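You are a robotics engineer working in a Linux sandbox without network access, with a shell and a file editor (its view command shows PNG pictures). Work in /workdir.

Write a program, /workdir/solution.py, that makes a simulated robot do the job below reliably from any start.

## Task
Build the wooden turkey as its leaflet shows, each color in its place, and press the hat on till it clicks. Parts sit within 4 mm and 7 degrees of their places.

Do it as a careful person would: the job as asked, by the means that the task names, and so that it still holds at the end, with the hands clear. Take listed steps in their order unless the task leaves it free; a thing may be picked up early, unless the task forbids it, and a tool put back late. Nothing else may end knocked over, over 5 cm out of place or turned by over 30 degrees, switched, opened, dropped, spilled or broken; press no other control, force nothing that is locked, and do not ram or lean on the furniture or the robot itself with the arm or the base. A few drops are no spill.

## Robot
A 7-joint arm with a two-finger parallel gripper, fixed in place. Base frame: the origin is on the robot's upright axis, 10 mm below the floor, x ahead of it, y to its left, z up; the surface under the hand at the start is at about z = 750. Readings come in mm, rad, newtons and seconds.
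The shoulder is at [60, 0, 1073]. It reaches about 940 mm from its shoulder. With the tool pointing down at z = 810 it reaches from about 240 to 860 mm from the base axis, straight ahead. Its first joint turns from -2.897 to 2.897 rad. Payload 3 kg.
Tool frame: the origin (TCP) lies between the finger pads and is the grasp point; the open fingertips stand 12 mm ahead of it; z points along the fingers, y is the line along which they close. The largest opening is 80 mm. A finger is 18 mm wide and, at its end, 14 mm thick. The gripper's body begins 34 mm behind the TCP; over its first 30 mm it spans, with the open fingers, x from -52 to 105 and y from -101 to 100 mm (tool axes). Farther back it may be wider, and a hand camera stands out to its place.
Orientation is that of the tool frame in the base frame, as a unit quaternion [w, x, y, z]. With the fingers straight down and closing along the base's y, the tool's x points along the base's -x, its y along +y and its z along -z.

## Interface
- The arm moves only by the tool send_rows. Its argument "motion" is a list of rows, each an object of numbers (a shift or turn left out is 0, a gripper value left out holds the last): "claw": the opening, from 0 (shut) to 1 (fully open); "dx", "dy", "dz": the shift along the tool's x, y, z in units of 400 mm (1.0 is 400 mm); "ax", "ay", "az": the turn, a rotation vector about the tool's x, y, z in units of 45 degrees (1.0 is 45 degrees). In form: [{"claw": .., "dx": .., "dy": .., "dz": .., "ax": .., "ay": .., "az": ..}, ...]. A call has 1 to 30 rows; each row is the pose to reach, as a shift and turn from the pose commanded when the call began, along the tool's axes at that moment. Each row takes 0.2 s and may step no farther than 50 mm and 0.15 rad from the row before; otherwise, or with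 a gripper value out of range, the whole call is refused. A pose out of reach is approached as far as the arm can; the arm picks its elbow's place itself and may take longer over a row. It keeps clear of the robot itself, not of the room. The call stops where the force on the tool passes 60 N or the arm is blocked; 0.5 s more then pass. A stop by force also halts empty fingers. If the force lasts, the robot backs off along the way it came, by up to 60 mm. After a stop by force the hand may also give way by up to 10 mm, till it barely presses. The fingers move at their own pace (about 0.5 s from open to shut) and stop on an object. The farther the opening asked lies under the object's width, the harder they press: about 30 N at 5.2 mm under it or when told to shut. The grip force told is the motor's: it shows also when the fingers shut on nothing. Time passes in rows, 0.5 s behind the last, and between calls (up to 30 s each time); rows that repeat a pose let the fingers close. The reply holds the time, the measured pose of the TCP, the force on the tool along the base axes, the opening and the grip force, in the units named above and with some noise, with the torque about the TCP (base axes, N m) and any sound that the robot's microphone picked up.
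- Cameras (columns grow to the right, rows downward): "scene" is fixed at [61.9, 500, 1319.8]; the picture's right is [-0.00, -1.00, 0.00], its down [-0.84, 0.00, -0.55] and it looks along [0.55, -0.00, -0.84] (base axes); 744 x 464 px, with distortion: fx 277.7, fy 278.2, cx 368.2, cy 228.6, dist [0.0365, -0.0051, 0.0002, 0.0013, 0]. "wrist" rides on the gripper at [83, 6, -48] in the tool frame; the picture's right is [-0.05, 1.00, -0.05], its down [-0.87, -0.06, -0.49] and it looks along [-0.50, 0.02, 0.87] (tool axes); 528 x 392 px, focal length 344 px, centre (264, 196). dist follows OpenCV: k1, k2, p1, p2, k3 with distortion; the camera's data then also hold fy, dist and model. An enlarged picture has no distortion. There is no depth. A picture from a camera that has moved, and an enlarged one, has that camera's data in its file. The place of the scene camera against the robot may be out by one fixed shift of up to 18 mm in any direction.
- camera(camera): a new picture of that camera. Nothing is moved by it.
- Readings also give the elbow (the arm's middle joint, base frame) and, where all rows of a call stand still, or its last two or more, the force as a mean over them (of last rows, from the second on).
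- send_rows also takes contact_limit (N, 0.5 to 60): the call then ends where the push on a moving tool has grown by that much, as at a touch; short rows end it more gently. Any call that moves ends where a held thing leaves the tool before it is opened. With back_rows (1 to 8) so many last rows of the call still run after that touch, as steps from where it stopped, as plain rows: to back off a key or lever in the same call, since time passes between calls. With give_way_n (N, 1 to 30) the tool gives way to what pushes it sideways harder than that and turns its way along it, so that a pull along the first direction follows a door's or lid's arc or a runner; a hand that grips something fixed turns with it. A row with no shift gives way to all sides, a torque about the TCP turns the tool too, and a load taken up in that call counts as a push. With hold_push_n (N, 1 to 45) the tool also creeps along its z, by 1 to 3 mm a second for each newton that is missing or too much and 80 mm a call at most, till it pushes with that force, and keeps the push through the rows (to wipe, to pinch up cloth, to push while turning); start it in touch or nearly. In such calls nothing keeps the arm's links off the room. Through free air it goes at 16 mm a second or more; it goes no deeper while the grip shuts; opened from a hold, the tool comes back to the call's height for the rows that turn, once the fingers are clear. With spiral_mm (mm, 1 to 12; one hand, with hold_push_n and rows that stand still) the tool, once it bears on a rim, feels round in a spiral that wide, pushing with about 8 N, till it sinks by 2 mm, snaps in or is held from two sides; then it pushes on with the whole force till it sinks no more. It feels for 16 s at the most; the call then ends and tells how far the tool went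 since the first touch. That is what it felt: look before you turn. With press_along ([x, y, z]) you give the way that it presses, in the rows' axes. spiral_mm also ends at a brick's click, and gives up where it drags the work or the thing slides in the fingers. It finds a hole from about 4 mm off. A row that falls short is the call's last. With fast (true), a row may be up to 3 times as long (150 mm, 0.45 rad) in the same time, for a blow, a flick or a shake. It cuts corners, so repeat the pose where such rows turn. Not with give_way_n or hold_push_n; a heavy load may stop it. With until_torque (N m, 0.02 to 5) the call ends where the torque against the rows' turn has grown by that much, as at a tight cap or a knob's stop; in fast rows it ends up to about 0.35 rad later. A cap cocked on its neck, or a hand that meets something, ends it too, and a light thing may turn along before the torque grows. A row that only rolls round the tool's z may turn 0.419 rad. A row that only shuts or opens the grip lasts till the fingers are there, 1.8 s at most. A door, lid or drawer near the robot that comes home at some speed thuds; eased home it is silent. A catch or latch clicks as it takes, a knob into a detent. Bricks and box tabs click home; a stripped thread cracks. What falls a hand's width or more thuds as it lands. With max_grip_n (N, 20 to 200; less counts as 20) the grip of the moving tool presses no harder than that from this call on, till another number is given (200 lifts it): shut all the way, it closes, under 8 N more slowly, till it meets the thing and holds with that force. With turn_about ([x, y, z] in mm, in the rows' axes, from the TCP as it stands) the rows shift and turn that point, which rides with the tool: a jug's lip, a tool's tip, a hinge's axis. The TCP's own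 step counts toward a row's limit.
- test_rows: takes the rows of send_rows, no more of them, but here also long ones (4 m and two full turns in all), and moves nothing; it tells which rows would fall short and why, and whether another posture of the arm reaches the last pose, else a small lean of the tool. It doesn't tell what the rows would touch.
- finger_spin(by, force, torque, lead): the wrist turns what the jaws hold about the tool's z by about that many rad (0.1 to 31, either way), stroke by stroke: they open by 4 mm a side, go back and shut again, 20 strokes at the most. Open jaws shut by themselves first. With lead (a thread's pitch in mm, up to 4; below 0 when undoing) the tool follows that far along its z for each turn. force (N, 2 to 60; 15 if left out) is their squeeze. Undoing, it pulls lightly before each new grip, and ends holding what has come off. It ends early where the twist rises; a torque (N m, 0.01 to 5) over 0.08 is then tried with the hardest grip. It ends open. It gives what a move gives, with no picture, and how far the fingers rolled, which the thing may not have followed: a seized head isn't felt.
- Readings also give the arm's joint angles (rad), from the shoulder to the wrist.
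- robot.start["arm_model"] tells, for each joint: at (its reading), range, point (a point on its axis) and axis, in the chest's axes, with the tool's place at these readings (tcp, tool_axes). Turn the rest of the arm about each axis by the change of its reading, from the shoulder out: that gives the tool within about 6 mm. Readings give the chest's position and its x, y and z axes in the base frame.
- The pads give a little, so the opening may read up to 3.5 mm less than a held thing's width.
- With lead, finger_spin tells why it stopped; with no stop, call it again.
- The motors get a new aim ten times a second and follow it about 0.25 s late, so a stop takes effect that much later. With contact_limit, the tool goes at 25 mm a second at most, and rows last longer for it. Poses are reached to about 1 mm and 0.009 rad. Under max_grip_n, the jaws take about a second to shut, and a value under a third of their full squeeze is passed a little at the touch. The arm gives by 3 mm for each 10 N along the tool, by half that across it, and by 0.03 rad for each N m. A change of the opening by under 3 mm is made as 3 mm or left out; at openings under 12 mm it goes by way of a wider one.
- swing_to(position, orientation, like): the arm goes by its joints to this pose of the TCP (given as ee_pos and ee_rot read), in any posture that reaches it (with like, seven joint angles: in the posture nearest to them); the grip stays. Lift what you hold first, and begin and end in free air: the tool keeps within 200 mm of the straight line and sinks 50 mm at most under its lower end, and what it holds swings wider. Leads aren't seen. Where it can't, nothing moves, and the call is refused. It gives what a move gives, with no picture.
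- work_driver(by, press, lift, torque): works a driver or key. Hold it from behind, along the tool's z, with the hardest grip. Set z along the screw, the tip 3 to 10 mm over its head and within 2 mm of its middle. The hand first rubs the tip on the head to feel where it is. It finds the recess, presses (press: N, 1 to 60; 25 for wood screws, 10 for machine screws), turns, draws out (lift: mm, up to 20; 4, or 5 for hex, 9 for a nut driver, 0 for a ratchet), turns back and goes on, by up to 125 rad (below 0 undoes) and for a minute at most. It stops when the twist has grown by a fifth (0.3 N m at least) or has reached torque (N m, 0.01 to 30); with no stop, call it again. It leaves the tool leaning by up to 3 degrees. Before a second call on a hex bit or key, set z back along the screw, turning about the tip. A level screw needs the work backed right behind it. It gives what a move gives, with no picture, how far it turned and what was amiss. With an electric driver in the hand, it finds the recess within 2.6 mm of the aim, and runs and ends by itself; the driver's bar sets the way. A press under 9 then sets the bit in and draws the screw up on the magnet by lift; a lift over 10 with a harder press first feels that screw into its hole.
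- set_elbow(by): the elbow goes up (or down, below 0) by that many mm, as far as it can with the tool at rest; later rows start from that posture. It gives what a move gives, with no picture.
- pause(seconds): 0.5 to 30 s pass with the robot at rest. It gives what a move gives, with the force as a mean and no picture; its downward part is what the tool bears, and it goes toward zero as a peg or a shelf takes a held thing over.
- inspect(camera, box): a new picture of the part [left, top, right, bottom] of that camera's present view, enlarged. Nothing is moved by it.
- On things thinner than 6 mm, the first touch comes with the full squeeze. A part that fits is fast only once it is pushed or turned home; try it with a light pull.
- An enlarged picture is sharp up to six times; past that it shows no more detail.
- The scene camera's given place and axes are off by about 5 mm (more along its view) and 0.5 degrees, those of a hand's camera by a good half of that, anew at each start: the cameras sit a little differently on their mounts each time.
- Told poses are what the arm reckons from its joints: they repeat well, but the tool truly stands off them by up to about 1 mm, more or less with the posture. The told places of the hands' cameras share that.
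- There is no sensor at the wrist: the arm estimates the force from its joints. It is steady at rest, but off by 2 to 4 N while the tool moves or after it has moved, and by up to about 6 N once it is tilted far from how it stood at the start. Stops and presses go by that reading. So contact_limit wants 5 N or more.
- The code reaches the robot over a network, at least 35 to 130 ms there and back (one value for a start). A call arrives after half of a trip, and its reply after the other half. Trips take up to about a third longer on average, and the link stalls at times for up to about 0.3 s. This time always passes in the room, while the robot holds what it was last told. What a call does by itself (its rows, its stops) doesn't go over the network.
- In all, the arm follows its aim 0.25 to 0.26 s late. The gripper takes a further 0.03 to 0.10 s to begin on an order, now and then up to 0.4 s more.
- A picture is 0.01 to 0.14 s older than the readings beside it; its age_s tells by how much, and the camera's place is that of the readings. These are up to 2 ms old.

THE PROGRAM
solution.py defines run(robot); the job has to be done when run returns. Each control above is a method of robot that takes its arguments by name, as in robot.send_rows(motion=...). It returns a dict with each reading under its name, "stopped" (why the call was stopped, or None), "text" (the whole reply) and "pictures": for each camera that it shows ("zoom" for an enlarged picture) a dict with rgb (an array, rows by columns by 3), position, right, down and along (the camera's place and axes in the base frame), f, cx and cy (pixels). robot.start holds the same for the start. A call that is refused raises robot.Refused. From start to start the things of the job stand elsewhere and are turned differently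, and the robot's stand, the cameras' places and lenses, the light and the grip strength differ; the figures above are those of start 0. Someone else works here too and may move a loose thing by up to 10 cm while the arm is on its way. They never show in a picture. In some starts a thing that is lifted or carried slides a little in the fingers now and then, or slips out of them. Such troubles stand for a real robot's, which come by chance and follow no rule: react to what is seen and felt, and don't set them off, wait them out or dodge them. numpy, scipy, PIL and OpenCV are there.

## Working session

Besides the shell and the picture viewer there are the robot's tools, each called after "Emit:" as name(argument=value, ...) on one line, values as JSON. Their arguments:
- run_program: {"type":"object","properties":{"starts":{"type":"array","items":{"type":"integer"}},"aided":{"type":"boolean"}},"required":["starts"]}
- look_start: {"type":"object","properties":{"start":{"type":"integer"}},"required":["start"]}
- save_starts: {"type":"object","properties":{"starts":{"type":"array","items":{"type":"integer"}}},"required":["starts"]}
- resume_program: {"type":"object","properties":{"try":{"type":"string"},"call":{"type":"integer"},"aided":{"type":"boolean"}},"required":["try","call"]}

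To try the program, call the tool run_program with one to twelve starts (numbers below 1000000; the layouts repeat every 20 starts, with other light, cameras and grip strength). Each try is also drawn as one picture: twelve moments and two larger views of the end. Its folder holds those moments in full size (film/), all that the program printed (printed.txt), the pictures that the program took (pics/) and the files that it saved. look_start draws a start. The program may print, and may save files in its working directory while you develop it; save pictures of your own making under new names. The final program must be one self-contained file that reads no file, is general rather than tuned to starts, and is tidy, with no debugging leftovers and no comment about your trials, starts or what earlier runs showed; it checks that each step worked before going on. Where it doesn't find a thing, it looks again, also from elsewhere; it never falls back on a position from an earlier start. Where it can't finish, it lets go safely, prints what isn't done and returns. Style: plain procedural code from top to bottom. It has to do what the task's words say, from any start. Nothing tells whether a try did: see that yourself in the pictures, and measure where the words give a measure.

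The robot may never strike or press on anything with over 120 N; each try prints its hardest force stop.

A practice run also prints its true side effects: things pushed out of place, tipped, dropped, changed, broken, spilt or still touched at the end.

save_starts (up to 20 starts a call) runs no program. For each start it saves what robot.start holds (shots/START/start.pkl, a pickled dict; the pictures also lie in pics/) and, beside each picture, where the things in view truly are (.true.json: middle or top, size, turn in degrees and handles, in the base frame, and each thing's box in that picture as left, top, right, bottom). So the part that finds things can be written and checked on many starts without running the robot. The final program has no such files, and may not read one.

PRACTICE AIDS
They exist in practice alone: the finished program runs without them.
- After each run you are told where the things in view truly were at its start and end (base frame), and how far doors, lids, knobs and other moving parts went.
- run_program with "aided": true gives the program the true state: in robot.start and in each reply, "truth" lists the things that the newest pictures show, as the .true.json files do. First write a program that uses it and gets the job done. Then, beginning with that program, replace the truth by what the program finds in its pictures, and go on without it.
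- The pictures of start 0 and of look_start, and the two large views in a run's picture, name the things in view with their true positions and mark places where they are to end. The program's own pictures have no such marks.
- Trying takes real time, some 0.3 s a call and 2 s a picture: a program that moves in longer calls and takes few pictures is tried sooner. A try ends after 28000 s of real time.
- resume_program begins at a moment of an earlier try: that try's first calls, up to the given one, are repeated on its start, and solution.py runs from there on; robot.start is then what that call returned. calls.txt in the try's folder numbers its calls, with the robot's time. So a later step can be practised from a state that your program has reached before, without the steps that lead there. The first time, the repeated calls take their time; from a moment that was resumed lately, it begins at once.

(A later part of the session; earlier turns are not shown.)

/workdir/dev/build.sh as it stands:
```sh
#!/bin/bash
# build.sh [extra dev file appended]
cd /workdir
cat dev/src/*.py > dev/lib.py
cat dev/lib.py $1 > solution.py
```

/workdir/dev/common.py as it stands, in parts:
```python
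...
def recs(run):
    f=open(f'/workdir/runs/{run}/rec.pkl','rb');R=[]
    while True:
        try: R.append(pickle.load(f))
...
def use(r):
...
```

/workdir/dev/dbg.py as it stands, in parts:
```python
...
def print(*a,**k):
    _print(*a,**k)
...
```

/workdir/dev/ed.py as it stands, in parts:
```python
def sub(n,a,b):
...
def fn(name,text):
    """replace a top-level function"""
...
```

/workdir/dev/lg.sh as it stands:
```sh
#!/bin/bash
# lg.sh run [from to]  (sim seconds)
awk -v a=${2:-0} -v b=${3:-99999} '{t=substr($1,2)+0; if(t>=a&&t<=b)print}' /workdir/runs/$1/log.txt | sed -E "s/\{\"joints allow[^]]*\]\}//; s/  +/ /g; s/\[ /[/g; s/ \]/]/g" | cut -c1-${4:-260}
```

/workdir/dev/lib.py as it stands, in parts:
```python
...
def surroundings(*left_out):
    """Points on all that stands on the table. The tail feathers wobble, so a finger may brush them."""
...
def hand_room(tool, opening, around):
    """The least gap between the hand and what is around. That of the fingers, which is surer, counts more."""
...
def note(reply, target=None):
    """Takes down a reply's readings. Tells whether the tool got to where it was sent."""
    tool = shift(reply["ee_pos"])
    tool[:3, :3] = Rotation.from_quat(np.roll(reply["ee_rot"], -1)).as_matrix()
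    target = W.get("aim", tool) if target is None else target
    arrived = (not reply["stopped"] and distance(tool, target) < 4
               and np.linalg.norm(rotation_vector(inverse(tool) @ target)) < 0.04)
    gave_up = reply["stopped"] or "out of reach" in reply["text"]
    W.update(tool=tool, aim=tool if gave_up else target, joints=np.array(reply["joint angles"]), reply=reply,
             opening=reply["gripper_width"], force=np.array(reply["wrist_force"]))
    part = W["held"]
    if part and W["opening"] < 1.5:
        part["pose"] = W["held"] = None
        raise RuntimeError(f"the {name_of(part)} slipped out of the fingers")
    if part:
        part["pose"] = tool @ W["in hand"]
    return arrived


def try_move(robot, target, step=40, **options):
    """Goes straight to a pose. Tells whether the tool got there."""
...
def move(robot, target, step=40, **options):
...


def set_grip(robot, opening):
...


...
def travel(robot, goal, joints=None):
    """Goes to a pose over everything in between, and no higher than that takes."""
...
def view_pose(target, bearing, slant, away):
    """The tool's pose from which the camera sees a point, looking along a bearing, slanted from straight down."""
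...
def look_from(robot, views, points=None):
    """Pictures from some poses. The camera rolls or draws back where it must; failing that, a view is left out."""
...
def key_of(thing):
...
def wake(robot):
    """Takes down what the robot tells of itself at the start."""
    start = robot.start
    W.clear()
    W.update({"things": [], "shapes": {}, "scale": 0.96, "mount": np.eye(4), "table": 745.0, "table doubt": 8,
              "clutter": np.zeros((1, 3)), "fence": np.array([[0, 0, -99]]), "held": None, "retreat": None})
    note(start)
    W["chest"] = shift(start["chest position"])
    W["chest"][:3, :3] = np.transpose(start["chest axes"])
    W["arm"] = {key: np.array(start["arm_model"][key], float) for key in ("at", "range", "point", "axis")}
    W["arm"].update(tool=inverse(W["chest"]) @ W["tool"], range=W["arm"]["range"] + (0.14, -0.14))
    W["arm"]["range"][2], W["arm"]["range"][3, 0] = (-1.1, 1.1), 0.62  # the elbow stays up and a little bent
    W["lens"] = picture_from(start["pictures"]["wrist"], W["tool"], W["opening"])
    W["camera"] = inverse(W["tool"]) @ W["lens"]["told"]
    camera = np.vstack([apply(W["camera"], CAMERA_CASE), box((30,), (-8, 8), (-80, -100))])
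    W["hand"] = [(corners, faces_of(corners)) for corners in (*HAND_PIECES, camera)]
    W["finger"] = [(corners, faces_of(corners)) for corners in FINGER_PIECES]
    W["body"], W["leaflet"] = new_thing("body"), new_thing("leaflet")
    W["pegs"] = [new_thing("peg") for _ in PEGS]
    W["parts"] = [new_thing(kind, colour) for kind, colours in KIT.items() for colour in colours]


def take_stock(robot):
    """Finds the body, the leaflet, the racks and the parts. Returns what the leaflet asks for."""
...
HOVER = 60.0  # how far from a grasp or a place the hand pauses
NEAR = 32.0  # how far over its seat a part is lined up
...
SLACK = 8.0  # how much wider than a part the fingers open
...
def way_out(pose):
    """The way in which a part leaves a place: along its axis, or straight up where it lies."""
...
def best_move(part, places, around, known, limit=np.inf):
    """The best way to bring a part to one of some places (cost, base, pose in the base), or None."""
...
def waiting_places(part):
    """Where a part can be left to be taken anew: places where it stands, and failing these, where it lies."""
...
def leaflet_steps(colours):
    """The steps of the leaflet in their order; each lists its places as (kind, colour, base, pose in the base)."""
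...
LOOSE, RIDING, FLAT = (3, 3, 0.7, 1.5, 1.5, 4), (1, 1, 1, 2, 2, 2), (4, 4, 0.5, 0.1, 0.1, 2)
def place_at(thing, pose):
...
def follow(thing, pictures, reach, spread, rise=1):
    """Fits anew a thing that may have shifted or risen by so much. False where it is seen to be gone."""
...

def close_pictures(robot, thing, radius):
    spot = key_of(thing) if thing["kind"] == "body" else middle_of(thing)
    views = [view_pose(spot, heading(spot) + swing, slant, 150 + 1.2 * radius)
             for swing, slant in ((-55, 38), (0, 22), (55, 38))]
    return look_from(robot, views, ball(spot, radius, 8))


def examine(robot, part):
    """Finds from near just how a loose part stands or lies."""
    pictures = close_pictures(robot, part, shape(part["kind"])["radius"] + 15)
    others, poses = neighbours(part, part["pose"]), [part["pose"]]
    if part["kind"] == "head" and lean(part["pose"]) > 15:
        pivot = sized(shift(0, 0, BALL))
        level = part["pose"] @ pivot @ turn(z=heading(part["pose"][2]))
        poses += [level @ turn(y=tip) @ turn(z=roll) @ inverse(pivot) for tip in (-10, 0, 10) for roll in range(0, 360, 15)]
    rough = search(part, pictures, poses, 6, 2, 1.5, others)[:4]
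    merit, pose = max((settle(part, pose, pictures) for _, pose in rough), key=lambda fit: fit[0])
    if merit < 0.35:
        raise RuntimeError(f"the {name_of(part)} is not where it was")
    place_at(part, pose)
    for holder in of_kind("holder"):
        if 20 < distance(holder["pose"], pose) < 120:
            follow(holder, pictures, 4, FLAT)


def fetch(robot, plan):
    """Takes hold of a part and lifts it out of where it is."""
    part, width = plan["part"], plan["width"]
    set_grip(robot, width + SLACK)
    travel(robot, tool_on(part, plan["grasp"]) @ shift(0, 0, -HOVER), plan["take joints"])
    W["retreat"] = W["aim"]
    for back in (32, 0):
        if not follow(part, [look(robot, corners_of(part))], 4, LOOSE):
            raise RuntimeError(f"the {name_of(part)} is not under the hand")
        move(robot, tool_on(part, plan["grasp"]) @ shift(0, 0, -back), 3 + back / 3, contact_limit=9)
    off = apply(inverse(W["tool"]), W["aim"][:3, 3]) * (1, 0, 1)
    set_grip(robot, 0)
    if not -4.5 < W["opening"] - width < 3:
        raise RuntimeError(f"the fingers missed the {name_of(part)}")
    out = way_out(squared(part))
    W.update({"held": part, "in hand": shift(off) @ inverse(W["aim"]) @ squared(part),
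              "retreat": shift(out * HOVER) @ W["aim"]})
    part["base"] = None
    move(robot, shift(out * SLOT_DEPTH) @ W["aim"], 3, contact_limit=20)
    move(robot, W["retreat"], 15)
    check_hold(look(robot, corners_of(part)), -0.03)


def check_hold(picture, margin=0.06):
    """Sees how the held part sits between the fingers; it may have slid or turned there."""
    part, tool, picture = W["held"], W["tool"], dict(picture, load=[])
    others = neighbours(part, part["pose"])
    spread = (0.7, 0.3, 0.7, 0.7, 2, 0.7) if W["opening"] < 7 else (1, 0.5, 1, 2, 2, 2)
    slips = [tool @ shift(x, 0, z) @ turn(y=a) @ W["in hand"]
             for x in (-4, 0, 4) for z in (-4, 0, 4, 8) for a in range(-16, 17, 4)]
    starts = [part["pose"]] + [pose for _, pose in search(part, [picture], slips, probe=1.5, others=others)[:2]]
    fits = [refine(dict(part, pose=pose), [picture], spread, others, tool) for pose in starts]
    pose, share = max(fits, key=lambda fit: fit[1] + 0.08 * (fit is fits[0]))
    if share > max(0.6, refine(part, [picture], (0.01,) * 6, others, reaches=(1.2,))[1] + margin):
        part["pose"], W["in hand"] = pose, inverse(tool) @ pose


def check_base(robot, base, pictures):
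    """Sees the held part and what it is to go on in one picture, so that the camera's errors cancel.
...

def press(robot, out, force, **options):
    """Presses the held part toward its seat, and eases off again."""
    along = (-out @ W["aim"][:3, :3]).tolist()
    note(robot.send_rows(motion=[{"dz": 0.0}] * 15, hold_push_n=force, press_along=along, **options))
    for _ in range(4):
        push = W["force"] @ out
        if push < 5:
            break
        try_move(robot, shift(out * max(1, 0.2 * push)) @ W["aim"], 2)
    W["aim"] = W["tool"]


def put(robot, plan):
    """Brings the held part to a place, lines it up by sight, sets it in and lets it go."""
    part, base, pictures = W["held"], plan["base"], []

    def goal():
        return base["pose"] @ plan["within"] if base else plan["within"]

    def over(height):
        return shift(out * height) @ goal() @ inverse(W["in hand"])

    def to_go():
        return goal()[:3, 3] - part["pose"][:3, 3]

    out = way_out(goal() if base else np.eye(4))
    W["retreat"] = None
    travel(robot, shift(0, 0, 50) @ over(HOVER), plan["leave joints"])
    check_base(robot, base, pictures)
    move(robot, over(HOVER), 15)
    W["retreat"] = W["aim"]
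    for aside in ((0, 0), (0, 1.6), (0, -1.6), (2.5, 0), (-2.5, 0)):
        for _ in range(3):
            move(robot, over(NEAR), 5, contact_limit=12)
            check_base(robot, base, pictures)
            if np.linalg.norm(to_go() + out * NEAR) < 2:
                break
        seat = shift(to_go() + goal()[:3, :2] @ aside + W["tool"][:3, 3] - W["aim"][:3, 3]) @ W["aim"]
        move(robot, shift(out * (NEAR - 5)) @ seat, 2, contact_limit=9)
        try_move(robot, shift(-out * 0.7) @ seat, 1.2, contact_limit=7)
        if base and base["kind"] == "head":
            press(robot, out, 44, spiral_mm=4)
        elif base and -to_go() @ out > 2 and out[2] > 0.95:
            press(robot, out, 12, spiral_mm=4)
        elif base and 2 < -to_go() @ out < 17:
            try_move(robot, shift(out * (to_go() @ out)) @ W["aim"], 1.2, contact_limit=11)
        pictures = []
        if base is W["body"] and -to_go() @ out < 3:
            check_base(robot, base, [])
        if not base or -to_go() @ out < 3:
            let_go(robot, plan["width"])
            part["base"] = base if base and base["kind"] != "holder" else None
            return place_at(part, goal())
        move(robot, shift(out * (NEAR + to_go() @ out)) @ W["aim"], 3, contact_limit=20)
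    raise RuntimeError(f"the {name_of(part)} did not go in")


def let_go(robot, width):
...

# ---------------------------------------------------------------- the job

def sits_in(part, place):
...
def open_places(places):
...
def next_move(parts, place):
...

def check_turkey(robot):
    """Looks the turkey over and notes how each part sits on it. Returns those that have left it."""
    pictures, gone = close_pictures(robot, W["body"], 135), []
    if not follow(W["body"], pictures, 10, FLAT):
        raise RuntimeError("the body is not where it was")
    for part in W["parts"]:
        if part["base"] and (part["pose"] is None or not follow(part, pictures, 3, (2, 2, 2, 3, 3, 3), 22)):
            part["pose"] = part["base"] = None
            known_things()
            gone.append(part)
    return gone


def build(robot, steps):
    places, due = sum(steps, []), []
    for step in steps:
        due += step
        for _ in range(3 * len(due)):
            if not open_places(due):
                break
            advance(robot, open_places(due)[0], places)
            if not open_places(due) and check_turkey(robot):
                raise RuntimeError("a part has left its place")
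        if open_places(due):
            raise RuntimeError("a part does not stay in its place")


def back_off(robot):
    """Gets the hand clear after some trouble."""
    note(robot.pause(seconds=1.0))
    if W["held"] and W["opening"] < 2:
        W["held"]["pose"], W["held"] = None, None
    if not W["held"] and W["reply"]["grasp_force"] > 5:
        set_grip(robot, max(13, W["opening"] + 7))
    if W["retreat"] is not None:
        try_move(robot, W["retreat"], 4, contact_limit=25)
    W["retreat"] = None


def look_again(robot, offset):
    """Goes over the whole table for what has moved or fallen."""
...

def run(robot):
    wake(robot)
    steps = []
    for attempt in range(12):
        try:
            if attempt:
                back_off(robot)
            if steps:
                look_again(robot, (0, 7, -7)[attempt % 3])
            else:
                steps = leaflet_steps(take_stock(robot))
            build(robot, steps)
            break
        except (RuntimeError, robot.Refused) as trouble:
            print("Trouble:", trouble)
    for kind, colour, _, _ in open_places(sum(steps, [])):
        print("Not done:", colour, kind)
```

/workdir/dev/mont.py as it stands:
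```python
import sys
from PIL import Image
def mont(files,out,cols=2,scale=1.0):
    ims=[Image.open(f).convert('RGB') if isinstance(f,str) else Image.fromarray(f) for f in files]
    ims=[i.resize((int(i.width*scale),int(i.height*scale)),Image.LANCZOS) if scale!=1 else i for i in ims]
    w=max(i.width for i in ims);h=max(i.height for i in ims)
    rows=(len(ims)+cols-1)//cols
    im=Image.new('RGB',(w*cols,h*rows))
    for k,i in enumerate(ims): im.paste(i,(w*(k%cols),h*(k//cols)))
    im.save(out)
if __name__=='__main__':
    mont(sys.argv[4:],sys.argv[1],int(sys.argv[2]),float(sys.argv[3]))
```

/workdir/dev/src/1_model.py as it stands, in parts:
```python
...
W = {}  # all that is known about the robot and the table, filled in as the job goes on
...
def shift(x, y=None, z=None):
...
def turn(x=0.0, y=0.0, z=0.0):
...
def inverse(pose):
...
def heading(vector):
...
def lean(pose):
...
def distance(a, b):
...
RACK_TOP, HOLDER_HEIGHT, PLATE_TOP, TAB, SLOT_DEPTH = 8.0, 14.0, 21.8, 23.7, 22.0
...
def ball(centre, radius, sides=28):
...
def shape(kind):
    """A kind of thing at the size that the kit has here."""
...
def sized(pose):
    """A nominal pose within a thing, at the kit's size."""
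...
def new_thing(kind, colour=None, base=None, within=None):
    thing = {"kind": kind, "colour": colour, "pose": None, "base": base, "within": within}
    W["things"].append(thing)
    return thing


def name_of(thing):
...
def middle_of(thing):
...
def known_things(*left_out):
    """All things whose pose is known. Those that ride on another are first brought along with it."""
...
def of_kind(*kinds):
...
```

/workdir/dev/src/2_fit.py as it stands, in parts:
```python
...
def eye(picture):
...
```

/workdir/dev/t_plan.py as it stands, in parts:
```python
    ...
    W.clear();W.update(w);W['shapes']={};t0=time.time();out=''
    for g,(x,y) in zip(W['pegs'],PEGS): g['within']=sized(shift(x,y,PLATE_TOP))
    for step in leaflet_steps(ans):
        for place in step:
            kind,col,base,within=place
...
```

```bash
cd /workdir/dev && python3 - <<'E'
from ed import *
sub(1,'"base": base, "within": within}\n    W["things"]','"base": base, "within": within, "seat": None}\n    W["things"]')
sub(3,'''    part = W["held"]
    if part and W["opening"] < 1.5:''','''    W["clicked"] |= any(word in str(reply.get("heard")) for word in ("snap", "click"))
    part = W["held"]
    if part and W["opening"] < 1.5:''')
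sub(4,'''"held": None, "retreat": None})''','''"held": None, "retreat": None,
              "clicked": False})''')
fn('close_pictures','''
def close_pictures(robot, spot, radius, bearing, ways=((-55, 38), (0, 22), (55, 38))):
    views = [view_pose(spot, bearing + aside, slant, 150 + 1.2 * radius) for aside, slant in ways]
    return look_from(robot, views, ball(spot, radius, 8))


def turkey_pictures(robot, aside):
    return close_pictures(robot, key_of(W["body"]) + (0, 0, 15), 135, heading(W["body"]["pose"][:, 1]) + aside,
                          ((-60, 36), (0, 40), (60, 36), (180, 22)))
''')
sub(6,'''    pictures = close_pictures(robot, part, shape(part["kind"])["radius"] + 15)
''','''    pictures = close_pictures(robot, middle_of(part), shape(part["kind"])["radius"] + 15, heading(middle_of(part)))
''')
sub(6,'''    part["base"] = None
    move(robot, shift(out * SLOT_DEPTH)''','''    part["base"] = part["seat"] = None
    move(robot, shift(out * SLOT_DEPTH)''')
sub(6,'''    starts = [part["pose"]] + [pose for''','''    if part["kind"] == "head":
        slips += [part["pose"] @ turn(z=a) for a in range(-24, 25, 6)]
    starts = [part["pose"]] + [pose for''')
fn('press','''
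def press(robot, out, force, **options):
    """Presses the held part toward its seat, and eases off again."""
    if force > 45:
        try_move(robot, shift(-out * force / 2.5) @ W["aim"], 1, contact_limit=force)
    else:
        along = (-out @ W["aim"][:3, :3]).tolist()
        note(robot.send_rows(motion=[{"dz": 0.0}] * 15, hold_push_n=force, press_along=along, **options))
    W["aim"] = W["tool"] if W["reply"]["stopped"] else shift(-0.3 * out * (W["force"] @ out)) @ W["tool"]
    for _ in range(4):
        push = W["force"] @ out
        if push < 5:
            break
        try_move(robot, shift(out * max(1, 0.2 * push)) @ W["aim"], 2)
    W["aim"] = W["tool"]
''')
sub(6,'''    W["aim"] = W["tool"] if W["reply"]["stopped"] else shift(-0.3 * out * (W["force"] @ out)) @ W["tool"]
''','')
fn('put','''
def put(robot, plan):
    """Brings the held part to a place, lines it up by sight, sets it in and lets it go.
    Keeps hold of a part that has slid so that the hand has no room there."""
    part, base, pictures = W["held"], plan["base"], []
    must_click = bool(base) and base["kind"] == "head"

    def goal():
        return base["pose"] @ plan["within"] if base else plan["within"]

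    def over(height):
        return shift(out * height) @ goal() @ inverse(W["in hand"])

    def to_go():
        return goal()[:3, 3] - part["pose"][:3, 3]

    out = way_out(goal() if base else np.eye(4))
    W.update(retreat=None, clicked=False)
    travel(robot, shift(0, 0, 50) @ over(HOVER), plan["leave joints"])
    check_base(robot, base, pictures)
    move(robot, over(HOVER), 15)
    W["retreat"] = W["aim"]
    for aside in ((0, 0), (0, 1.6), (0, -1.6), (2.5, 0), (-2.5, 0)):
        for _ in range(3):
            move(robot, over(NEAR), 5, contact_limit=12)
            check_base(robot, base, pictures)
            if np.linalg.norm(to_go() + out * NEAR) < 2:
                break
        if hand_room(over(0), plan["width"] + SLACK, surroundings(part)) < -2:
            return move(robot, W["retreat"], 15)
        seat = shift(to_go() + goal()[:3, :2] @ aside + W["tool"][:3, 3] - W["aim"][:3, 3]) @ W["aim"]
        move(robot, shift(out * (NEAR - 5)) @ seat, 2, contact_limit=9)
        try_move(robot, shift(-out) @ seat, 1.2, contact_limit=7)
        if base and -to_go() @ out > 3 and out[2] > 0.95:
            press(robot, out, 12, spiral_mm=4)
        elif base and 2 < -to_go() @ out < 17:
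            try_move(robot, shift(out * (to_go() @ out)) @ W["aim"], 1.2, contact_limit=11)
        for force in (44, 56) if must_click and -to_go() @ out < 4.5 else ():
            if not W["clicked"]:
                press(robot, out, force)
        pictures = []
        if base is W["body"] and -to_go() @ out < 3:
            check_base(robot, base, [])
        if W["clicked"] if must_click else not base or -to_go() @ out < 3.5:
            let_go(robot, plan["width"])
            if base and base["kind"] != "holder":
                part.update(base=base, seat=(base, plan["within"]))
            return place_at(part, goal())
        move(robot, shift(out * (NEAR + to_go() @ out)) @ W["aim"], 3, contact_limit=20)
    raise RuntimeError(f"the {name_of(part)} did not go in")
''')
fn('sits_in','''
def is_home(part):
    """Whether a part sits as it should in the seat that it was put in."""
    if not part["base"] or part["pose"] is None:
        return False
    off = shift(0, 0, -15) @ inverse(part["seat"][1]) @ part["within"] @ shift(0, 0, 15)
    return np.linalg.norm(off[:3, 3]) < 2.7 and lean(off) < 6


def sits_in(part, place):
    return is_home(part) and part["base"] is place[2] and distance(part["seat"][1], place[3]) < 1
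''')
fn('advance','''
def advance(robot, place):
    """Moves a part to a place, or to where it can be taken better."""
    if W["held"] and (W["held"]["kind"], W["held"]["colour"]) != place[:2]:
        return put_aside(robot)
    if W["held"]:
        return put(robot, next_move([W["held"]], place))
    parts = [part for part in of_kind(place[0]) if part["colour"] == place[1] and not is_home(part)]
    parts = [part for part in parts if part["base"]] or parts
    if not parts:
        raise RuntimeError(f"no {place[1]} {place[0]} was found")
    part = parts[0] if len(parts) == 1 else next_move(parts, place)["part"]
    if not part["base"]:
        examine(robot, part)
    plan = next_move([part], place)
    stand = plan["base"]
    if stand and stand["kind"] == "holder":
        if not follow(stand, close_pictures(robot, middle_of(stand), 35, heading(middle_of(stand))), 8, FLAT):
            raise RuntimeError("a holder is not where it was")
    fetch(robot, plan)
    put(robot, plan)
''')
sub(6,'''# ---------------------------------------------------------------- the job
''','''def put_aside(robot):
    part = W["held"]
    for places in waiting_places(part):
        plan = best_move(part, places, surroundings(part), {})
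        if plan:
            return put(robot, plan)
    raise RuntimeError(f"there is no room to put the {name_of(part)} down")


# ---------------------------------------------------------------- the job
''')
fn('check_turkey','''
def check_turkey(robot):
    """Looks the turkey over, twice where something seems amiss, and notes how each part sits on it."""
    pictures, mounted = [], [part for part in W["parts"] if part["seat"]]
    for aside in (0, 28):
        pictures += turkey_pictures(robot, aside)
        if not follow(W["body"], pictures, 10, FLAT):
            raise RuntimeError("the body is not where it was")
        for part in mounted:
            part["base"], part["within"] = part["seat"]
        for part in mounted:
            known_things()
            if part["pose"] is None or not follow(part, pictures, 3, (2.5, 2.5, 2, 3, 3, 3), 22):
                part["pose"] = part["base"] = None
        if all(is_home(part) for part in mounted):
            break
    for part in mounted:
        part["seat"] = part["seat"] if part["base"] else None
''')
fn('build','''
def build(robot, steps):
    due = []
    for step in steps:
        due += step
        for _ in range(4 * len(due)):
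            if not open_places(due):
                break
            advance(robot, open_places(due)[0])
            if not open_places(due):
                check_turkey(robot)
        if open_places(due):
            raise RuntimeError("a part does not stay in its place")
''')
fn('back_off','''
def back_off(robot):
    """Gets the hand clear after some trouble."""
    note(robot.pause(seconds=1.0))
    if not W["held"] and W["reply"]["grasp_force"] > 5:
        set_grip(robot, max(13, W["opening"] + 7))
    if W["retreat"] is not None:
        try_move(robot, W["retreat"], 4, contact_limit=25)
    W["retreat"] = None
''')
fn('run','''
def run(robot):
    wake(robot)
    steps, troubles = [], (RuntimeError, ValueError, robot.Refused)
    for attempt in range(16):
        try:
            if attempt:
                back_off(robot)
            if steps:
                look_again(robot, (0, 7, -7)[attempt % 3])
            else:
                steps = leaflet_steps(take_stock(robot))
            build(robot, steps)
            return print("The turkey is built.")
        except troubles as trouble:
            print("Trouble:", trouble)
    try:
        back_off(robot)
        if W["held"]:
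            put_aside(robot)
    except troubles as trouble:
        print("Trouble:", trouble)
    left = [f"{colour} {kind}" for kind, colour, _, _ in open_places(sum(steps, []))]
    print("Not done:", ", ".join(left) if steps else "the whole turkey")
''')
sub('/workdir/dev/t_plan.py',"g['within']=sized(shift(x,y,PLATE_TOP))","g['within']=sized(shift(x,y,PLATE_TOP))\n    r=W['arm']['range']\n    if r[0,0]<-2.77: r+=(.06,-.06);r[2]=(-1.1,1.1);r[3,0]=.62")
E
cd ..; dev/build.sh dev/dbg.py; export OMP_NUM_THREADS=1 OPENBLAS_NUM_THREADS=1; (python3 dev/t_plan.py 50 51 52 53 54 > /tmp/a.txt 2>&1 &  python3 dev/t_plan.py 55 56 57 58 > /tmp/b.txt 2>&1; wait); cat /tmp/a.txt /tmp/b.txt
```

```text
50  la:3.8 la:0.5 la:0.6 la:0.2 la:1.0 sm:1.7(w33,30,46,10) sm:1.8(w6,0,36,5) sm*:3.2(w6,15,15,40) sm:1.4(w6,0,12,5) sm:2.9(w6,0,12,5) wi:2.5(w35,27,38,10) wi*:3.2(w6,0,0,36) wi:2.2(w35,27,38,10) he*:5.1(w22,12,70,6) he:0.5(w35,10,10,11) ha:0.0(w24,7,0,13) pu:2.6(w6,15,15,11) pu:2.6(w6,15,15,11) 38
51  la:0.3 la:0.7 la:0.1 la:0.3 la:1.3 sm:1.6(w6,0,36,5) sm:2.1(w6,0,36,5) sm:1.4(w6,0,12,5) sm:2.9(w6,0,12,5) wi:1.8(w35,27,38,10) wi:2.8(w35,0,58,7) he*:6.5(w22,21,62,16) he:0.6(w35,10,10,11) ha:0.0(w24,0,0,13) pu:2.7(w6,15,15,10) pu:3.3(w5,15,15,10) 21
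52  la:2.4 la:0.7 la:0.2 la:0.2 la:1.0 sm:FAIL sm*:5.7(w6,30,30,40) sm:3.4(w32,15,38,16) sm:1.3(w6,0,12,7) sm:3.0(w6,0,12,7) wi:FAIL wi:2.7(w34,37,45,10) he*:8.2(w21,12,70,4) he:2.0(w34,10,10,12) ha:0.0(w23,0,0,13) pu:3.8(w5,15,15,10) pu:2.8(w6,15,15,12) 68
53  la:0.3 la:1.1 la:0.1 la:0.8 la:0.5 sm:1.4(w6,0,36,8) sm:2.2(w6,0,36,8) sm:1.3(w6,0,12,8) sm:2.8(w6,0,12,8) wi:1.9(w34,27,38,11) wi:5.5(w6,30,88,7) he*:4.5(w35,33,50,13) he:0.7(w34,10,10,9) ha:0.0(w23,0,0,13) pu:2.8(w6,15,15,12) pu:3.5(w6,15,15,12) 22
54  la:0.4 la:2.0 la:0.2 la:1.0 la:0.3 sm:1.6(w6,0,36,7) sm:1.8(w34,30,46,10) sm:1.5(w6,0,12,7) sm:3.5(w6,0,12,7) wi:2.0(w36,15,59,7) wi:2.0(w36,27,38,10) he*:5.0(w23,20,62,17) he:1.1(w36,20,20,16) ha:0.8(w24,15,15,14) pu:2.7(w7,15,15,10) pu:7.5(w39,45,45,3) 59
55  la:4.2(w6,15,33,40) la:0.3 la:1.8 la:0.2 la:0.2 sm:4.8(w32,30,45,16) sm:1.4(w6,0,36,8) sm:3.2(w6,0,12,8) sm:2.8(w6,0,12,8) wi:3.5(w35,37,45,7) wi:1.8(w35,27,38,10) he*:4.0(w21,20,62,15) he:0.8(w34,10,10,10) ha:0.0(w23,0,0,14) pu:2.6(w6,15,15,12) pu:2.8(w6,15,15,11) 24
56  la:0.8 la:0.3 la:0.4 la:0.2 la:0.2 sm:2.2(w6,0,36,5) sm:1.6(w6,0,36,5) sm:1.5(w6,0,12,5) sm:2.9(w6,0,12,5) wi:3.2(w35,0,58,6) wi:2.0(w35,15,59,7) he*:6.8(w22,13,70,7) he:0.6(w35,10,10,11) ha:0.0(w24,0,0,13) pu:3.3(w6,15,15,10) pu:2.6(w5,15,15,11) 24
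57  la:6.3(w45,30,55,40) la:0.3 la:2.1 la:0.2 la:0.6 sm:3.7(w33,15,39,17) sm:1.5(w33,30,46,9) sm:3.1(w6,0,12,5) sm:2.9(w6,0,12,5) wi:2.7(w35,15,59,8) wi:1.7(w35,27,38,10) he*:3.7(w22,20,62,16) he:0.7(w35,10,10,11) ha:0.0(w24,0,0,13) pu:2.6(w5,15,15,10) pu:2.7(w6,15,15,11) 25
58  la:0.4 la:0.4 la:0.5 la:0.2 la:0.1 sm:1.5(w6,0,36,8) sm:1.5(w6,0,36,8) sm:1.2(w6,0,12,8) sm:2.7(w6,0,12,8) wi:1.9(w34,27,38,10) wi:2.9(w34,27,38,10) he*:0.0(w21,3,3,12) he*:9.1(w42,13,80,10) he:0.7(w34,20,20,15) ha:0.0(w23,0,0,13) pu:2.7(w5,15,15,12) pu:2.8(w6,15,15,12) 23
```

Emit:
run_program(starts=[40,41,42,43,44], aided=true)

```text
start 40: the program ran to its end; ended at 489 s after 401 calls; force stops 0; side effects: turkey large1 is still touched; picture: runs/021_start40/film.png
truly, at the start (base frame, mm): turkey body middle [423.0, 422.0, 800.0], turned 125.0 degrees; large orange feather middle [235.0, 598.0, 820.0], turned -48.0 degrees; large red feather middle [340.0, 635.0, 820.0], turned -48.0 degrees; large yellow feather middle [225.0, 763.0, 820.0], turned -48.0 degrees; large orange feather middle [283.0, 699.0, 820.0], turned -48.0 degrees; large red feather middle [177.0, 662.0, 820.0], turned -48.0 degrees; small green feather middle [565.0, 264.0, 801.0], turned -60.0 degrees; small green feather middle [58.0, 598.0, 801.0], turned -49.0 degrees; small cream feather middle [723.0, 218.0, 801.0], turned -40.0 degrees; small cream feather middle [689.0, 266.0, 801.0], turned -54.0 degrees; turkey wing middle [639.0, 335.0, 791.0], turned 127.0 degrees; turkey wing middle [537.0, 69.0, 791.0], turned 133.0 degrees; turkey head middle [673.0, 172.0, 771.0], turned 133.0 degrees; orange pumpkin middle [161.0, 480.0, 775.0], turned 57.0 degrees; white pumpkin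 middle [455.0, 146.0, 775.0], turned 1.0 degrees; turkey hat middle [622.0, 101.0, 770.0], turned -26.0 degrees
truly, at the end (base frame, mm): turkey body middle [423.0, 422.0, 800.0], turned 125.0 degrees; large orange feather middle [235.0, 598.0, 820.0], turned -48.0 degrees; large red feather middle [334.0, 460.0, 853.0], turned -55.0 degrees; large yellow feather middle [225.0, 763.0, 820.0], turned -48.0 degrees; large orange feather middle [430.0, 326.0, 853.0], turned 125.0 degrees; large red feather middle [413.0, 348.0, 905.0], turned 125.0 degrees; small green feather middle [565.0, 264.0, 801.0], turned -60.0 degrees; small green feather middle [58.0, 598.0, 801.0], turned -49.0 degrees; small cream feather middle [723.0, 218.0, 801.0], turned -40.0 degrees; small cream feather middle [689.0, 266.0, 801.0], turned -54.0 degrees; turkey wing middle [639.0, 335.0, 791.0], turned 127.0 degrees; turkey wing middle [537.0, 69.0, 791.0], turned 133.0 degrees; turkey head middle [673.0, 172.0, 771.0], turned 133.0 degrees; orange pumpkin middle [161.0, 480.0, 775.0], turned 57.0 degrees; white pumpkin middle [455.0, 146.0, 775.0], turned 1.0 degrees; turkey hat middle [622.0, 101.0, 770.0], turned -26.0 degrees
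oryor ggcc ow 0.981
Trouble: the red large did not go in
Trouble: the red large did not go in
Trouble: the red large did not go in

start 41: the program ran to its end; ended at 1114 s after 777 calls; force stops 0; side effects: none; picture: runs/021_start41/film.png
truly, at the start (base frame, mm): turkey body middle [559.0, 131.0, 788.0], turned -159.0 degrees; large red feather middle [410.0, 484.0, 809.0], turned -70.0 degrees; large orange feather middle [523.0, 479.0, 809.0], turned -70.0 degrees; large yellow feather middle [493.0, 560.0, 809.0], turned -70.0 degrees; large red feather middle [553.0, 398.0, 809.0], turned -70.0 degrees; large orange feather middle [440.0, 402.0, 809.0], turned -70.0 degrees; small green feather middle [626.0, 38.0, 790.0], turned 130.0 degrees; small cream feather middle [674.0, -63.0, 790.0], turned -62.0 degrees; small green feather middle [539.0, -216.0, 790.0], turned 134.0 degrees; small cream feather middle [270.0, 490.0, 790.0], turned 108.0 degrees; turkey wing middle [543.0, -75.0, 780.0], turned 131.0 degrees; turkey wing middle [721.0, -117.0, 780.0], turned -54.0 degrees; turkey head middle [584.0, -16.0, 760.0], turned -6.0 degrees; orange pumpkin middle [334.0, 320.0, 764.0], turned -102.0 degrees; white pumpkin middle [528.0, -135.0, 764.0], turned 147.0 degrees; turkey hat middle [445.0, -221.0, 759.0], turned 55.0 degrees
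truly, at the end (base frame, mm): turkey body middle [559.0, 131.0, 788.0], turned -159.0 degrees; large red feather middle [533.0, 67.0, 870.0], turned -159.0 degrees; large orange feather middle [620.0, 101.0, 870.0], turned -159.0 degrees; large yellow feather middle [577.0, 84.0, 881.0], turned -159.0 degrees; large red feather middle [654.0, 115.0, 843.0], turned -159.0 degrees; large orange feather middle [499.0, 54.0, 843.0], turned 21.0 degrees; small green feather middle [548.0, 102.0, 859.0], turned 21.0 degrees; small cream feather middle [517.0, 90.0, 843.0], turned 21.0 degrees; small green feather middle [618.0, 129.0, 843.0], turned 21.0 degrees; small cream feather middle [586.0, 116.0, 859.0], turned 21.0 degrees; turkey wing middle [619.0, 165.0, 813.0], turned 21.0 degrees; turkey wing middle [491.0, 115.0, 813.0], turned -159.0 degrees; turkey head middle [553.0, 144.0, 866.0], turned -157.0 degrees; orange pumpkin middle [621.0, 205.0, 778.0], turned -37.0 degrees; white pumpkin middle [462.0, 144.0, 778.0], turned -50.0 degrees; turkey hat middle [555.0, 140.0, 919.0], turned -124.0 degrees
royro gcgc ow 0.986
The turkey is built.

start 42: the program ran to its end; ended at 864 s after 598 calls; force stops 0; side effects: none; picture: runs/021_start42/film.png
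truly, at the start (base frame, mm): turkey body middle [651.0, 110.0, 787.0], turned -164.0 degrees; large red feather middle [466.0, 442.0, 807.0], turned -77.0 degrees; large orange feather middle [485.0, 363.0, 807.0], turned -77.0 degrees; large yellow feather middle [551.0, 504.0, 807.0], turned -77.0 degrees; large red feather middle [589.0, 347.0, 807.0], turned -77.0 degrees; large orange feather middle [570.0, 425.0, 807.0], turned -77.0 degrees; small cream feather middle [752.0, -154.0, 789.0], turned -74.0 degrees; small green feather middle [753.0, -242.0, 789.0], turned 103.0 degrees; small green feather middle [693.0, -88.0, 789.0], turned -69.0 degrees; small cream feather middle [344.0, 467.0, 789.0], turned -75.0 degrees; turkey wing middle [632.0, -145.0, 779.0], turned -78.0 degrees; turkey wing middle [538.0, -290.0, 779.0], turned 99.0 degrees; turkey head middle [633.0, -398.0, 751.0], turned -70.0 degrees; white pumpkin middle [594.0, -254.0, 764.0], turned 115.0 degrees; orange pumpkin middle [368.0, 318.0, 764.0], turned -21.0 degrees; turkey hat middle [701.0, -257.0, 760.0], turned 56.0 degrees
truly, at the end (base frame, mm): turkey body middle [651.0, 106.0, 787.0], turned -164.0 degrees; large red feather middle [622.0, 48.0, 864.0], turned 16.0 degrees; large orange feather middle [589.0, 39.0, 838.0], turned 16.0 degrees; large yellow feather middle [664.0, 58.0, 873.0], turned -164.0 degrees; large red feather middle [738.0, 80.0, 838.0], turned -164.0 degrees; large orange feather middle [706.0, 71.0, 864.0], turned -164.0 degrees; small cream feather middle [608.0, 71.0, 839.0], turned 16.0 degrees; small green feather middle [640.0, 79.0, 853.0], turned -164.0 degrees; small green feather middle [675.0, 89.0, 853.0], turned 16.0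 degrees; small cream feather middle [705.0, 98.0, 839.0], turned 16.0 degrees; turkey wing middle [632.0, -145.0, 779.0], turned -78.0 degrees; turkey wing middle [538.0, -290.0, 779.0], turned 99.0 degrees; turkey head middle [633.0, -398.0, 751.0], turned -70.0 degrees; white pumpkin middle [594.0, -254.0, 764.0], turned 115.0 degrees; orange pumpkin middle [368.0, 318.0, 764.0], turned -21.0 degrees; turkey hat middle [701.0, -257.0, 760.0], turned 56.0 degrees
royro cggc wo 0.921
Trouble: no way was found to bring a dark wing to its place
Trouble: no way was found to bring a dark wing to its place
Trouble: no way was found to bring a dark wing to its place

start 43: the program ran to its end; ended at 417 s after 351 calls; force stops 0; side effects: turkey large3 is still touched; picture: runs/021_start43/film.png
truly, at the start (base frame, mm): turkey body middle [556.0, 202.0, 796.0], turned 100.0 degrees; large red feather middle [364.0, 481.0, 817.0], turned -60.0 degrees; large orange feather middle [407.0, 406.0, 817.0], turned -60.0 degrees; large yellow feather middle [433.0, 569.0, 817.0], turned -60.0 degrees; large red feather middle [518.0, 420.0, 817.0], turned -60.0 degrees; large orange feather middle [475.0, 495.0, 817.0], turned -60.0 degrees; small cream feather middle [711.0, 56.0, 798.0], turned 131.0 degrees; small green feather middle [835.0, -59.0, 798.0], turned 129.0 degrees; small green feather middle [667.0, -189.0, 798.0], turned -51.0 degrees; small cream feather middle [677.0, -53.0, 798.0], turned 145.0 degrees; turkey wing middle [253.0, 453.0, 788.0], turned 120.0 degrees; turkey wing middle [762.0, 30.0, 788.0], turned -64.0 degrees; turkey head middle [769.0, -98.0, 768.0], turned -72.0 degrees; orange pumpkin middle [287.0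, 335.0, 771.0], turned -96.0 degrees; white pumpkin middle [626.0, -279.0, 766.0], turned 74.0 degrees; turkey hat middle [650.0, -77.0, 766.0], turned -162.0 degrees
truly, at the end (base frame, mm): turkey body middle [556.0, 222.0, 796.0], turned 97.0 degrees; large red feather middle [362.0, 480.0, 817.0], turned -60.0 degrees; large orange feather middle [406.0, 404.0, 817.0], turned -60.0 degrees; large yellow feather middle [431.0, 568.0, 817.0], turned -60.0 degrees; large red feather middle [516.0, 118.0, 869.0], turned 97.0 degrees; large orange feather middle [474.0, 494.0, 817.0], turned -60.0 degrees; small cream feather middle [711.0, 56.0, 798.0], turned 131.0 degrees; small green feather middle [835.0, -59.0, 798.0], turned 129.0 degrees; small cream feather middle [677.0, -53.0, 798.0], turned 145.0 degrees; turkey wing middle [253.0, 452.0, 788.0], turned 120.0 degrees; turkey wing middle [762.0, 30.0, 788.0], turned -64.0 degrees; turkey head middle [769.0, -98.0, 768.0], turned -72.0 degrees; orange pumpkin middle [286.0, 335.0, 771.0], turned -96.0 degrees; turkey hat middle [650.0, -77.0, 766.0], turned -162.0 degrees; small feather rack middle [693.0, -65.0, 758.0], turned -51.0 degrees; turkey leaflet middle [835.0, 243.0, 878.0], turned -59.0 degrees
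royro cggc ow 0.985
Trouble: the red large did not go in
Trouble: the red large did not go in
Trouble: the red large did not go in

start 44: the program ran to its end; ended at 928 s after 619 calls; force stops 0; side effects: none; picture: runs/021_start44/film.png
truly, at the start (base frame, mm): turkey body middle [423.0, 499.0, 790.0], turned -120.0 degrees; large red feather middle [290.0, 646.0, 810.0], turned -31.0 degrees; large orange feather middle [217.0, 688.0, 810.0], turned -31.0 degrees; large yellow feather middle [145.0, 731.0, 810.0], turned -31.0 degrees; large red feather middle [129.0, 623.0, 810.0], turned -31.0 degrees; large orange feather middle [202.0, 579.0, 810.0], turned -31.0 degrees; small green feather middle [613.0, 302.0, 791.0], turned 165.0 degrees; small cream feather middle [658.0, 403.0, 791.0], turned -17.0 degrees; small green feather middle [701.0, 167.0, 791.0], turned -15.0 degrees; small cream feather middle [48.0, 545.0, 791.0], turned -31.0 degrees; turkey wing middle [605.0, 382.0, 782.0], turned -34.0 degrees; turkey wing middle [761.0, 348.0, 782.0], turned -25.0 degrees; turkey head middle [756.0, 272.0, 762.0], turned 159.0 degrees; orange pumpkin middle [169.0, 469.0, 766.0], turned -136.0 degrees; white pumpkin middle [692.0, 341.0, 766.0], turned 89.0 degrees; turkey hat middle [575.0, 218.0, 761.0], turned 26.0 degrees
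truly, at the end (base frame, mm): turkey body middle [423.0, 499.0, 790.0], turned -120.0 degrees; large red feather middle [506.0, 544.0, 843.0], turned -120.0 degrees; large orange feather middle [489.0, 513.0, 870.0], turned -120.0 degrees; large yellow feather middle [467.0, 472.0, 880.0], turned -120.0 degrees; large red feather middle [442.0, 434.0, 870.0], turned 60.0 degrees; large orange feather middle [425.0, 404.0, 843.0], turned 60.0 degrees; small green feather middle [433.0, 470.0, 859.0], turned -120.0 degrees; small cream feather middle [416.0, 441.0, 844.0], turned 60.0 degrees; small green feather middle [469.0, 533.0, 844.0], turned -120.0 degrees; small cream feather middle [453.0, 503.0, 859.0], turned -120.0 degrees; turkey wing middle [605.0, 382.0, 782.0], turned -34.0 degrees; orange pumpkin middle [168.0, 469.0, 766.0], turned -136.0 degrees; turkey hat middle [575.0, 219.0, 761.0], turned 26.0 degrees; turkey leaflet middle [602.0, 706.0, 873.0], turned -31.0 degrees; small feather rack middle [652.0, 281.0, 752.0], turned -15.0 degrees
royro gcgc ow 0.966
Trouble: no way was found to bring a dark wing to its place
Trouble: no way was found to bring a dark wing to its place
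Trouble: no way was found to bring a dark wing to its place
```

```bash
cd /workdir && dev/lg.sh 021_start40 195 260 170; echo; dev/lg.sh 021_start43 120 200 170 | grep -v find
```

```text
[197|35] hold 43 [0.91, 0.92, 0.87, 0.91] [-0. 0. -0. -0. -0. -0.] w 6.1
[197|35] follow body [43] [0.91, 0.91] [-0. -0.4 0.2 -0. -0. 0.] 
[201|35] hold 44 [0.92, 0.92, 0.94, 0.93] [-0. 0. -0. -0. -0. -0.] w 6.1
[201|35] follow body [43, 44] [0.93, 0.93] [0.1 -0.1 0.3 -0. -0. -0.1] 
[209|35] hold 45 [0.92, 0.92, 0.93, 0.92] [-0. 0. -0. 0. 0. -0.] w 6.1
[209|35] follow body [45] [0.94, 0.94] [-0. 0. 0.1 0. -0. 0.1] 
[209|35] release F [-1.3 1. -2.1]
[213|35] ADV call 158
[225|36] follow holder [46, 47, 48] [0.7, 0.7] [0.4 -0.1 -0.1 0. 0. 0.2] 
[225|36] follow holder [46, 47, 48] [0.92, 0.92] [0.8 -0.2 0. -0. -0. -0.1] 
[225|36] follow holder [46, 47, 48] [0.38, 0.39] [0. 0. -0. -0. -0. -0.] NO
[225|36] follow holder [46, 47, 48] [0.86, 0.86] [0.4 -0.9 -0. 0. -0. -0.] 
[225|36] EXAMINE red large 48 [0.86, 0.86] [0.5 0.7 -0.3 0.4 0. 1.] at [176.9 662.2 820.9] lean 1.3
[225|36] FETCH call 167 red large cost 0.2 w 5.9 tilt 15 to body
[228|36] follow red large [49] [0.93, 0.93] [-0.5 0.1 -0. 0.2 0.4 0.2] 
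[231|36] follow red large [50] [0.94, 0.94] [-0.1 0.3 -0.1 0. -0.1 -0.] 
[240|36] hold 51 [0.77, 0.88, 0.87, 0.63] [-4.2 0.4 -7.5 0.1 3.3 -0.8] w 4.9
[240|36] PUT call 180 red large cost 0.2 to body
[246|36] hold 52 [0.81, 0.81, 0.86, 0.83] [0. 0. -0. 0. -0. -0.] w 4.9
[246|36] follow body [52] [0.85, 0.85] [0.4 -0.2 -0.2 -0. -0. 0.1] 
[251|36] hold 53 [0.9, 0.91, 0.89, 0.86] [0. 0. -0. 0. -0. -0.] w 4.9
[251|36] follow body [52, 53] [0.87, 0.87] [0.1 0.1 -0.2 -0. -0. -0.] 
[254|36] mv [6.9 -8.8 24.3] F [0.5 -2.4 -0.7] stopped in row 6: the force on the tool changed by as much as was aske 
[257|36] hold 54 [0.91, 0.85, 0.92, 0.88] [0. 0. 0. -0. -0. -0.] w 4.9
[257|36] follow body [54] [0.94, 0.94] [-0.1 0.2 -0.2 -0. -0. -0.] 
[260|37] mv [6.9 -8.6 24.4] F [0.6 1. 0.5] stopped in row 6: the force on the tool changed by as much as was aske 

[129|30] follow holder [28, 29, 30] [0.0, 0.0] [-0. 0. 0. 0. 0. 0.] NO
[129|30] follow holder [28, 29, 30] [0.0, 0.0] [-0. -0. 0. 0. 0. 0.] NO
[129|30] EXAMINE red large 30 [0.0, 0.0] [-0.1 1. 1. 0.5 0.1 1.] at [518.4 420.3 817.] lean 1.1
[129|30] FETCH call 93 red large cost 0.5 w 5.9 tilt 15 to body
[134|30] follow red large [31] [0.87, 0.85] [-0.5 0.2 -0. 0.4 0.6 0.3] 
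[137|30] follow red large [32] [0.87, 0.87] [0.5 0.3 -0.1 0. -0.2 0.] 
[146|30] hold 33 [0.76, 0.89, 0.88, 0.78] [-6.5 -0.5 -2.1 -0.2 5.8 0.1] w 5.3
[146|30] PUT call 106 red large cost 0.5 to body
[152|31] hold 34 [0.89, 0.87, 0.86, 0.86] [0. 0. 0. -0. -0. 0.] w 5.3
[152|31] follow body [34] [0.81, 0.81] [0.2 -0.1 0. -0. 0. 0.1] 
[157|31] hold 35 [0.89, 0.89, 0.92, 0.9] [0. 0. 0. -0. -0. 0.] w 5.3
[157|31] follow body [34, 35] [0.82, 0.82] [-0.1 0.1 0. -0. 0. -0.] 
[159|31] mv [0. -1.8 1.9] F [-2.4 -5.4 5.2] None 
[160|31] mv [4.2 -21.5 20.7] F [-1. -1.2 0.6] stopped in row 3: the force on the tool changed by as much as was aske 
[161|31] mv [-0.8 -1.1 -0.1] F [-1.7 0.7 0.2] None 
[163|31] hold 36 [0.89, 0.89, 0.88, 0.89] [-0. 0. 0. -0. -0. 0.] w 5.3
[163|31] follow body [36] [0.8, 0.8] [0.7 -0.1 0.1 -0. 0. -0.1] 
[164|31] mv [-0.1 -2.1 1.5] F [-3. -3.4 4.9] None 
[166|31] mv [3.1 -21.5 19.7] F [-2.2 0.5 -0.4] stopped in row 5: the force on the tool changed by as much as was aske 
[169|31] hold 37 [0.89, 0.88, 0.89, 0.88] [0. -0. 0. 0. 0. -0.] w 5.3
[169|31] follow body [37] [0.8, 0.8] [1.5 -0.2 0.1 -0. 0. -0.3] 
[171|31] hold 38 [0.88, 0.87, 0.86, 0.87] [0. -0. 0. 0. 0. -0.] w 5.3
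[171|31] follow body [37, 38] [0.81, 0.81] [-0.1 0. 0. -0. 0. 0.] 
[172|31] mv [0.7 -1.9 1.6] F [-2. -3. 4.7] None 
[174|31] mv [4.4 -21.2 20.1] F [-2.8 0.2 1.] stopped in row 5: the force on the tool changed by as much as was aske 
[175|31] mv [-1.1 -1.3 -0.2] F [-2.7 0.2 1.4] None 
[176|31] mv [-1.8 -1. -0.1] F [-2.8 0.3 1.3] None 
[177|31] hold 39 [0.89, 0.89, 0.86, 0.87] [0. 0. 0. 0. 0. -0.] w 5.3
[177|31] follow body [39] [0.78, 0.79] [1.4 -0.1 -0.1 -0. 0. -0.2] 
[179|31] hold 40 [0.89, 0.91, 0.88, 0.89] [0. 0. -0. 0. 0. 0.] w 5.3
[179|31] follow body [39, 40] [0.81, 0.81] [-0.1 -0.1 -0. -0. 0. -0.] 
[181|32] mv [-0.4 -2.2 1.8] F [-2. -3.2 5.7] None 
[182|32] mv [3.3 -22.6 20.1] F [-2.7 -1.1 2.8] stopped in row 4: the force on the tool changed by as much as was aske 
[183|32] mv [-1.2 -0.4 -0.5] F [-2.6 0.7 0.6] None 
[185|32] hold 41 [0.9, 0.87, 0.91, 0.89] [0. 0. 0. 0. 0. -0.] w 5.3
[185|32] follow body [41] [0.8, 0.8] [0.4 -0.1 0.1 -0. 0. -0.] 
[186|32] mv [0.3 -2.1 0.8] F [-3.5 -4.1 5.6] None 
[188|32] mv [3.5 -21.4 19.1] F [-2.5 -0.6 1.4] stopped in row 4: the force on the tool changed by as much as was aske 
[189|32] TROUBLE call 147 the red large did not go in ['run:1560', 'build:1515', 'advance:1486', 'put:1420']
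```

```bash
cd /workdir && cat > dev/held.py <<'E'
# held.py run... : estimate of held part vs truth, in tool axes
from common import *
for run in sys.argv[1:]:
  R=recs(run);last=None
  for n,r in enumerate(R):
    use(r);h=W['held']
    if not h or not r[2]: last=None;continue
    t=min(r[2],key=lambda t:np.linalg.norm(t['centre']-middle_of(h)));c=np.array(t['centre'])
    e=(c-middle_of(h))@W['tool'][:3,:3]
    if np.linalg.norm(e)>1.9 and (last is None or np.linalg.norm(e-last)>1.5): print(run,n,r[3][-1],name_of(h),'true-est',e.round(1),'tilt',t['tilt'],round(lean(h['pose']),1),'w',W['opening'])
    last=e
E
python3 dev/held.py 021_start4{0,1,2,3,4}; python3 dev/show.py 021_start40 3 1.0 42 51 52 53 54 44
```

```text
021_start40 51 fetch red large true-est [ 3.6 -0.4 13.1] tilt 0 0.2 w 4.9
021_start40 52 check_base red large true-est [1.7 0.6 5.3] tilt 21 23.8 w 4.9
021_start40 66 look_from red large true-est [0.6 0.6 5.4] tilt 25 27.6 w 4.9
021_start40 73 look_from red large true-est [-3.  -0.3  7.2] tilt 7 13.8 w 4.9
021_start40 83 look_from red large true-est [-1.5 -0.2  6.1] tilt 13 18.2 w 4.9
021_start40 86 look_from red large true-est [-2.4  0.5  6.6] tilt 13 18.1 w 4.9
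021_start40 99 look_from red large true-est [-0.9  0.5  6.8] tilt 23 26.2 w 4.9
021_start41 122 fetch dark wing true-est [-0.7 -1.6  2.3] tilt 11 0.2 w 35.0
021_start42 115 fetch green small true-est [ 0.9  1.4 -1.1] tilt 0 0.0 w 4.5
021_start43 33 fetch red large true-est [ 2.9  0.2 11.1] tilt 0 0.1 w 5.3
021_start43 34 check_base red large true-est [2.4 0.4 9.4] tilt 42 47.9 w 5.3
021_start43 67 check_base red large true-est [ 2.3 -0.7  8.2] tilt 42 47.6 w 5.3
```

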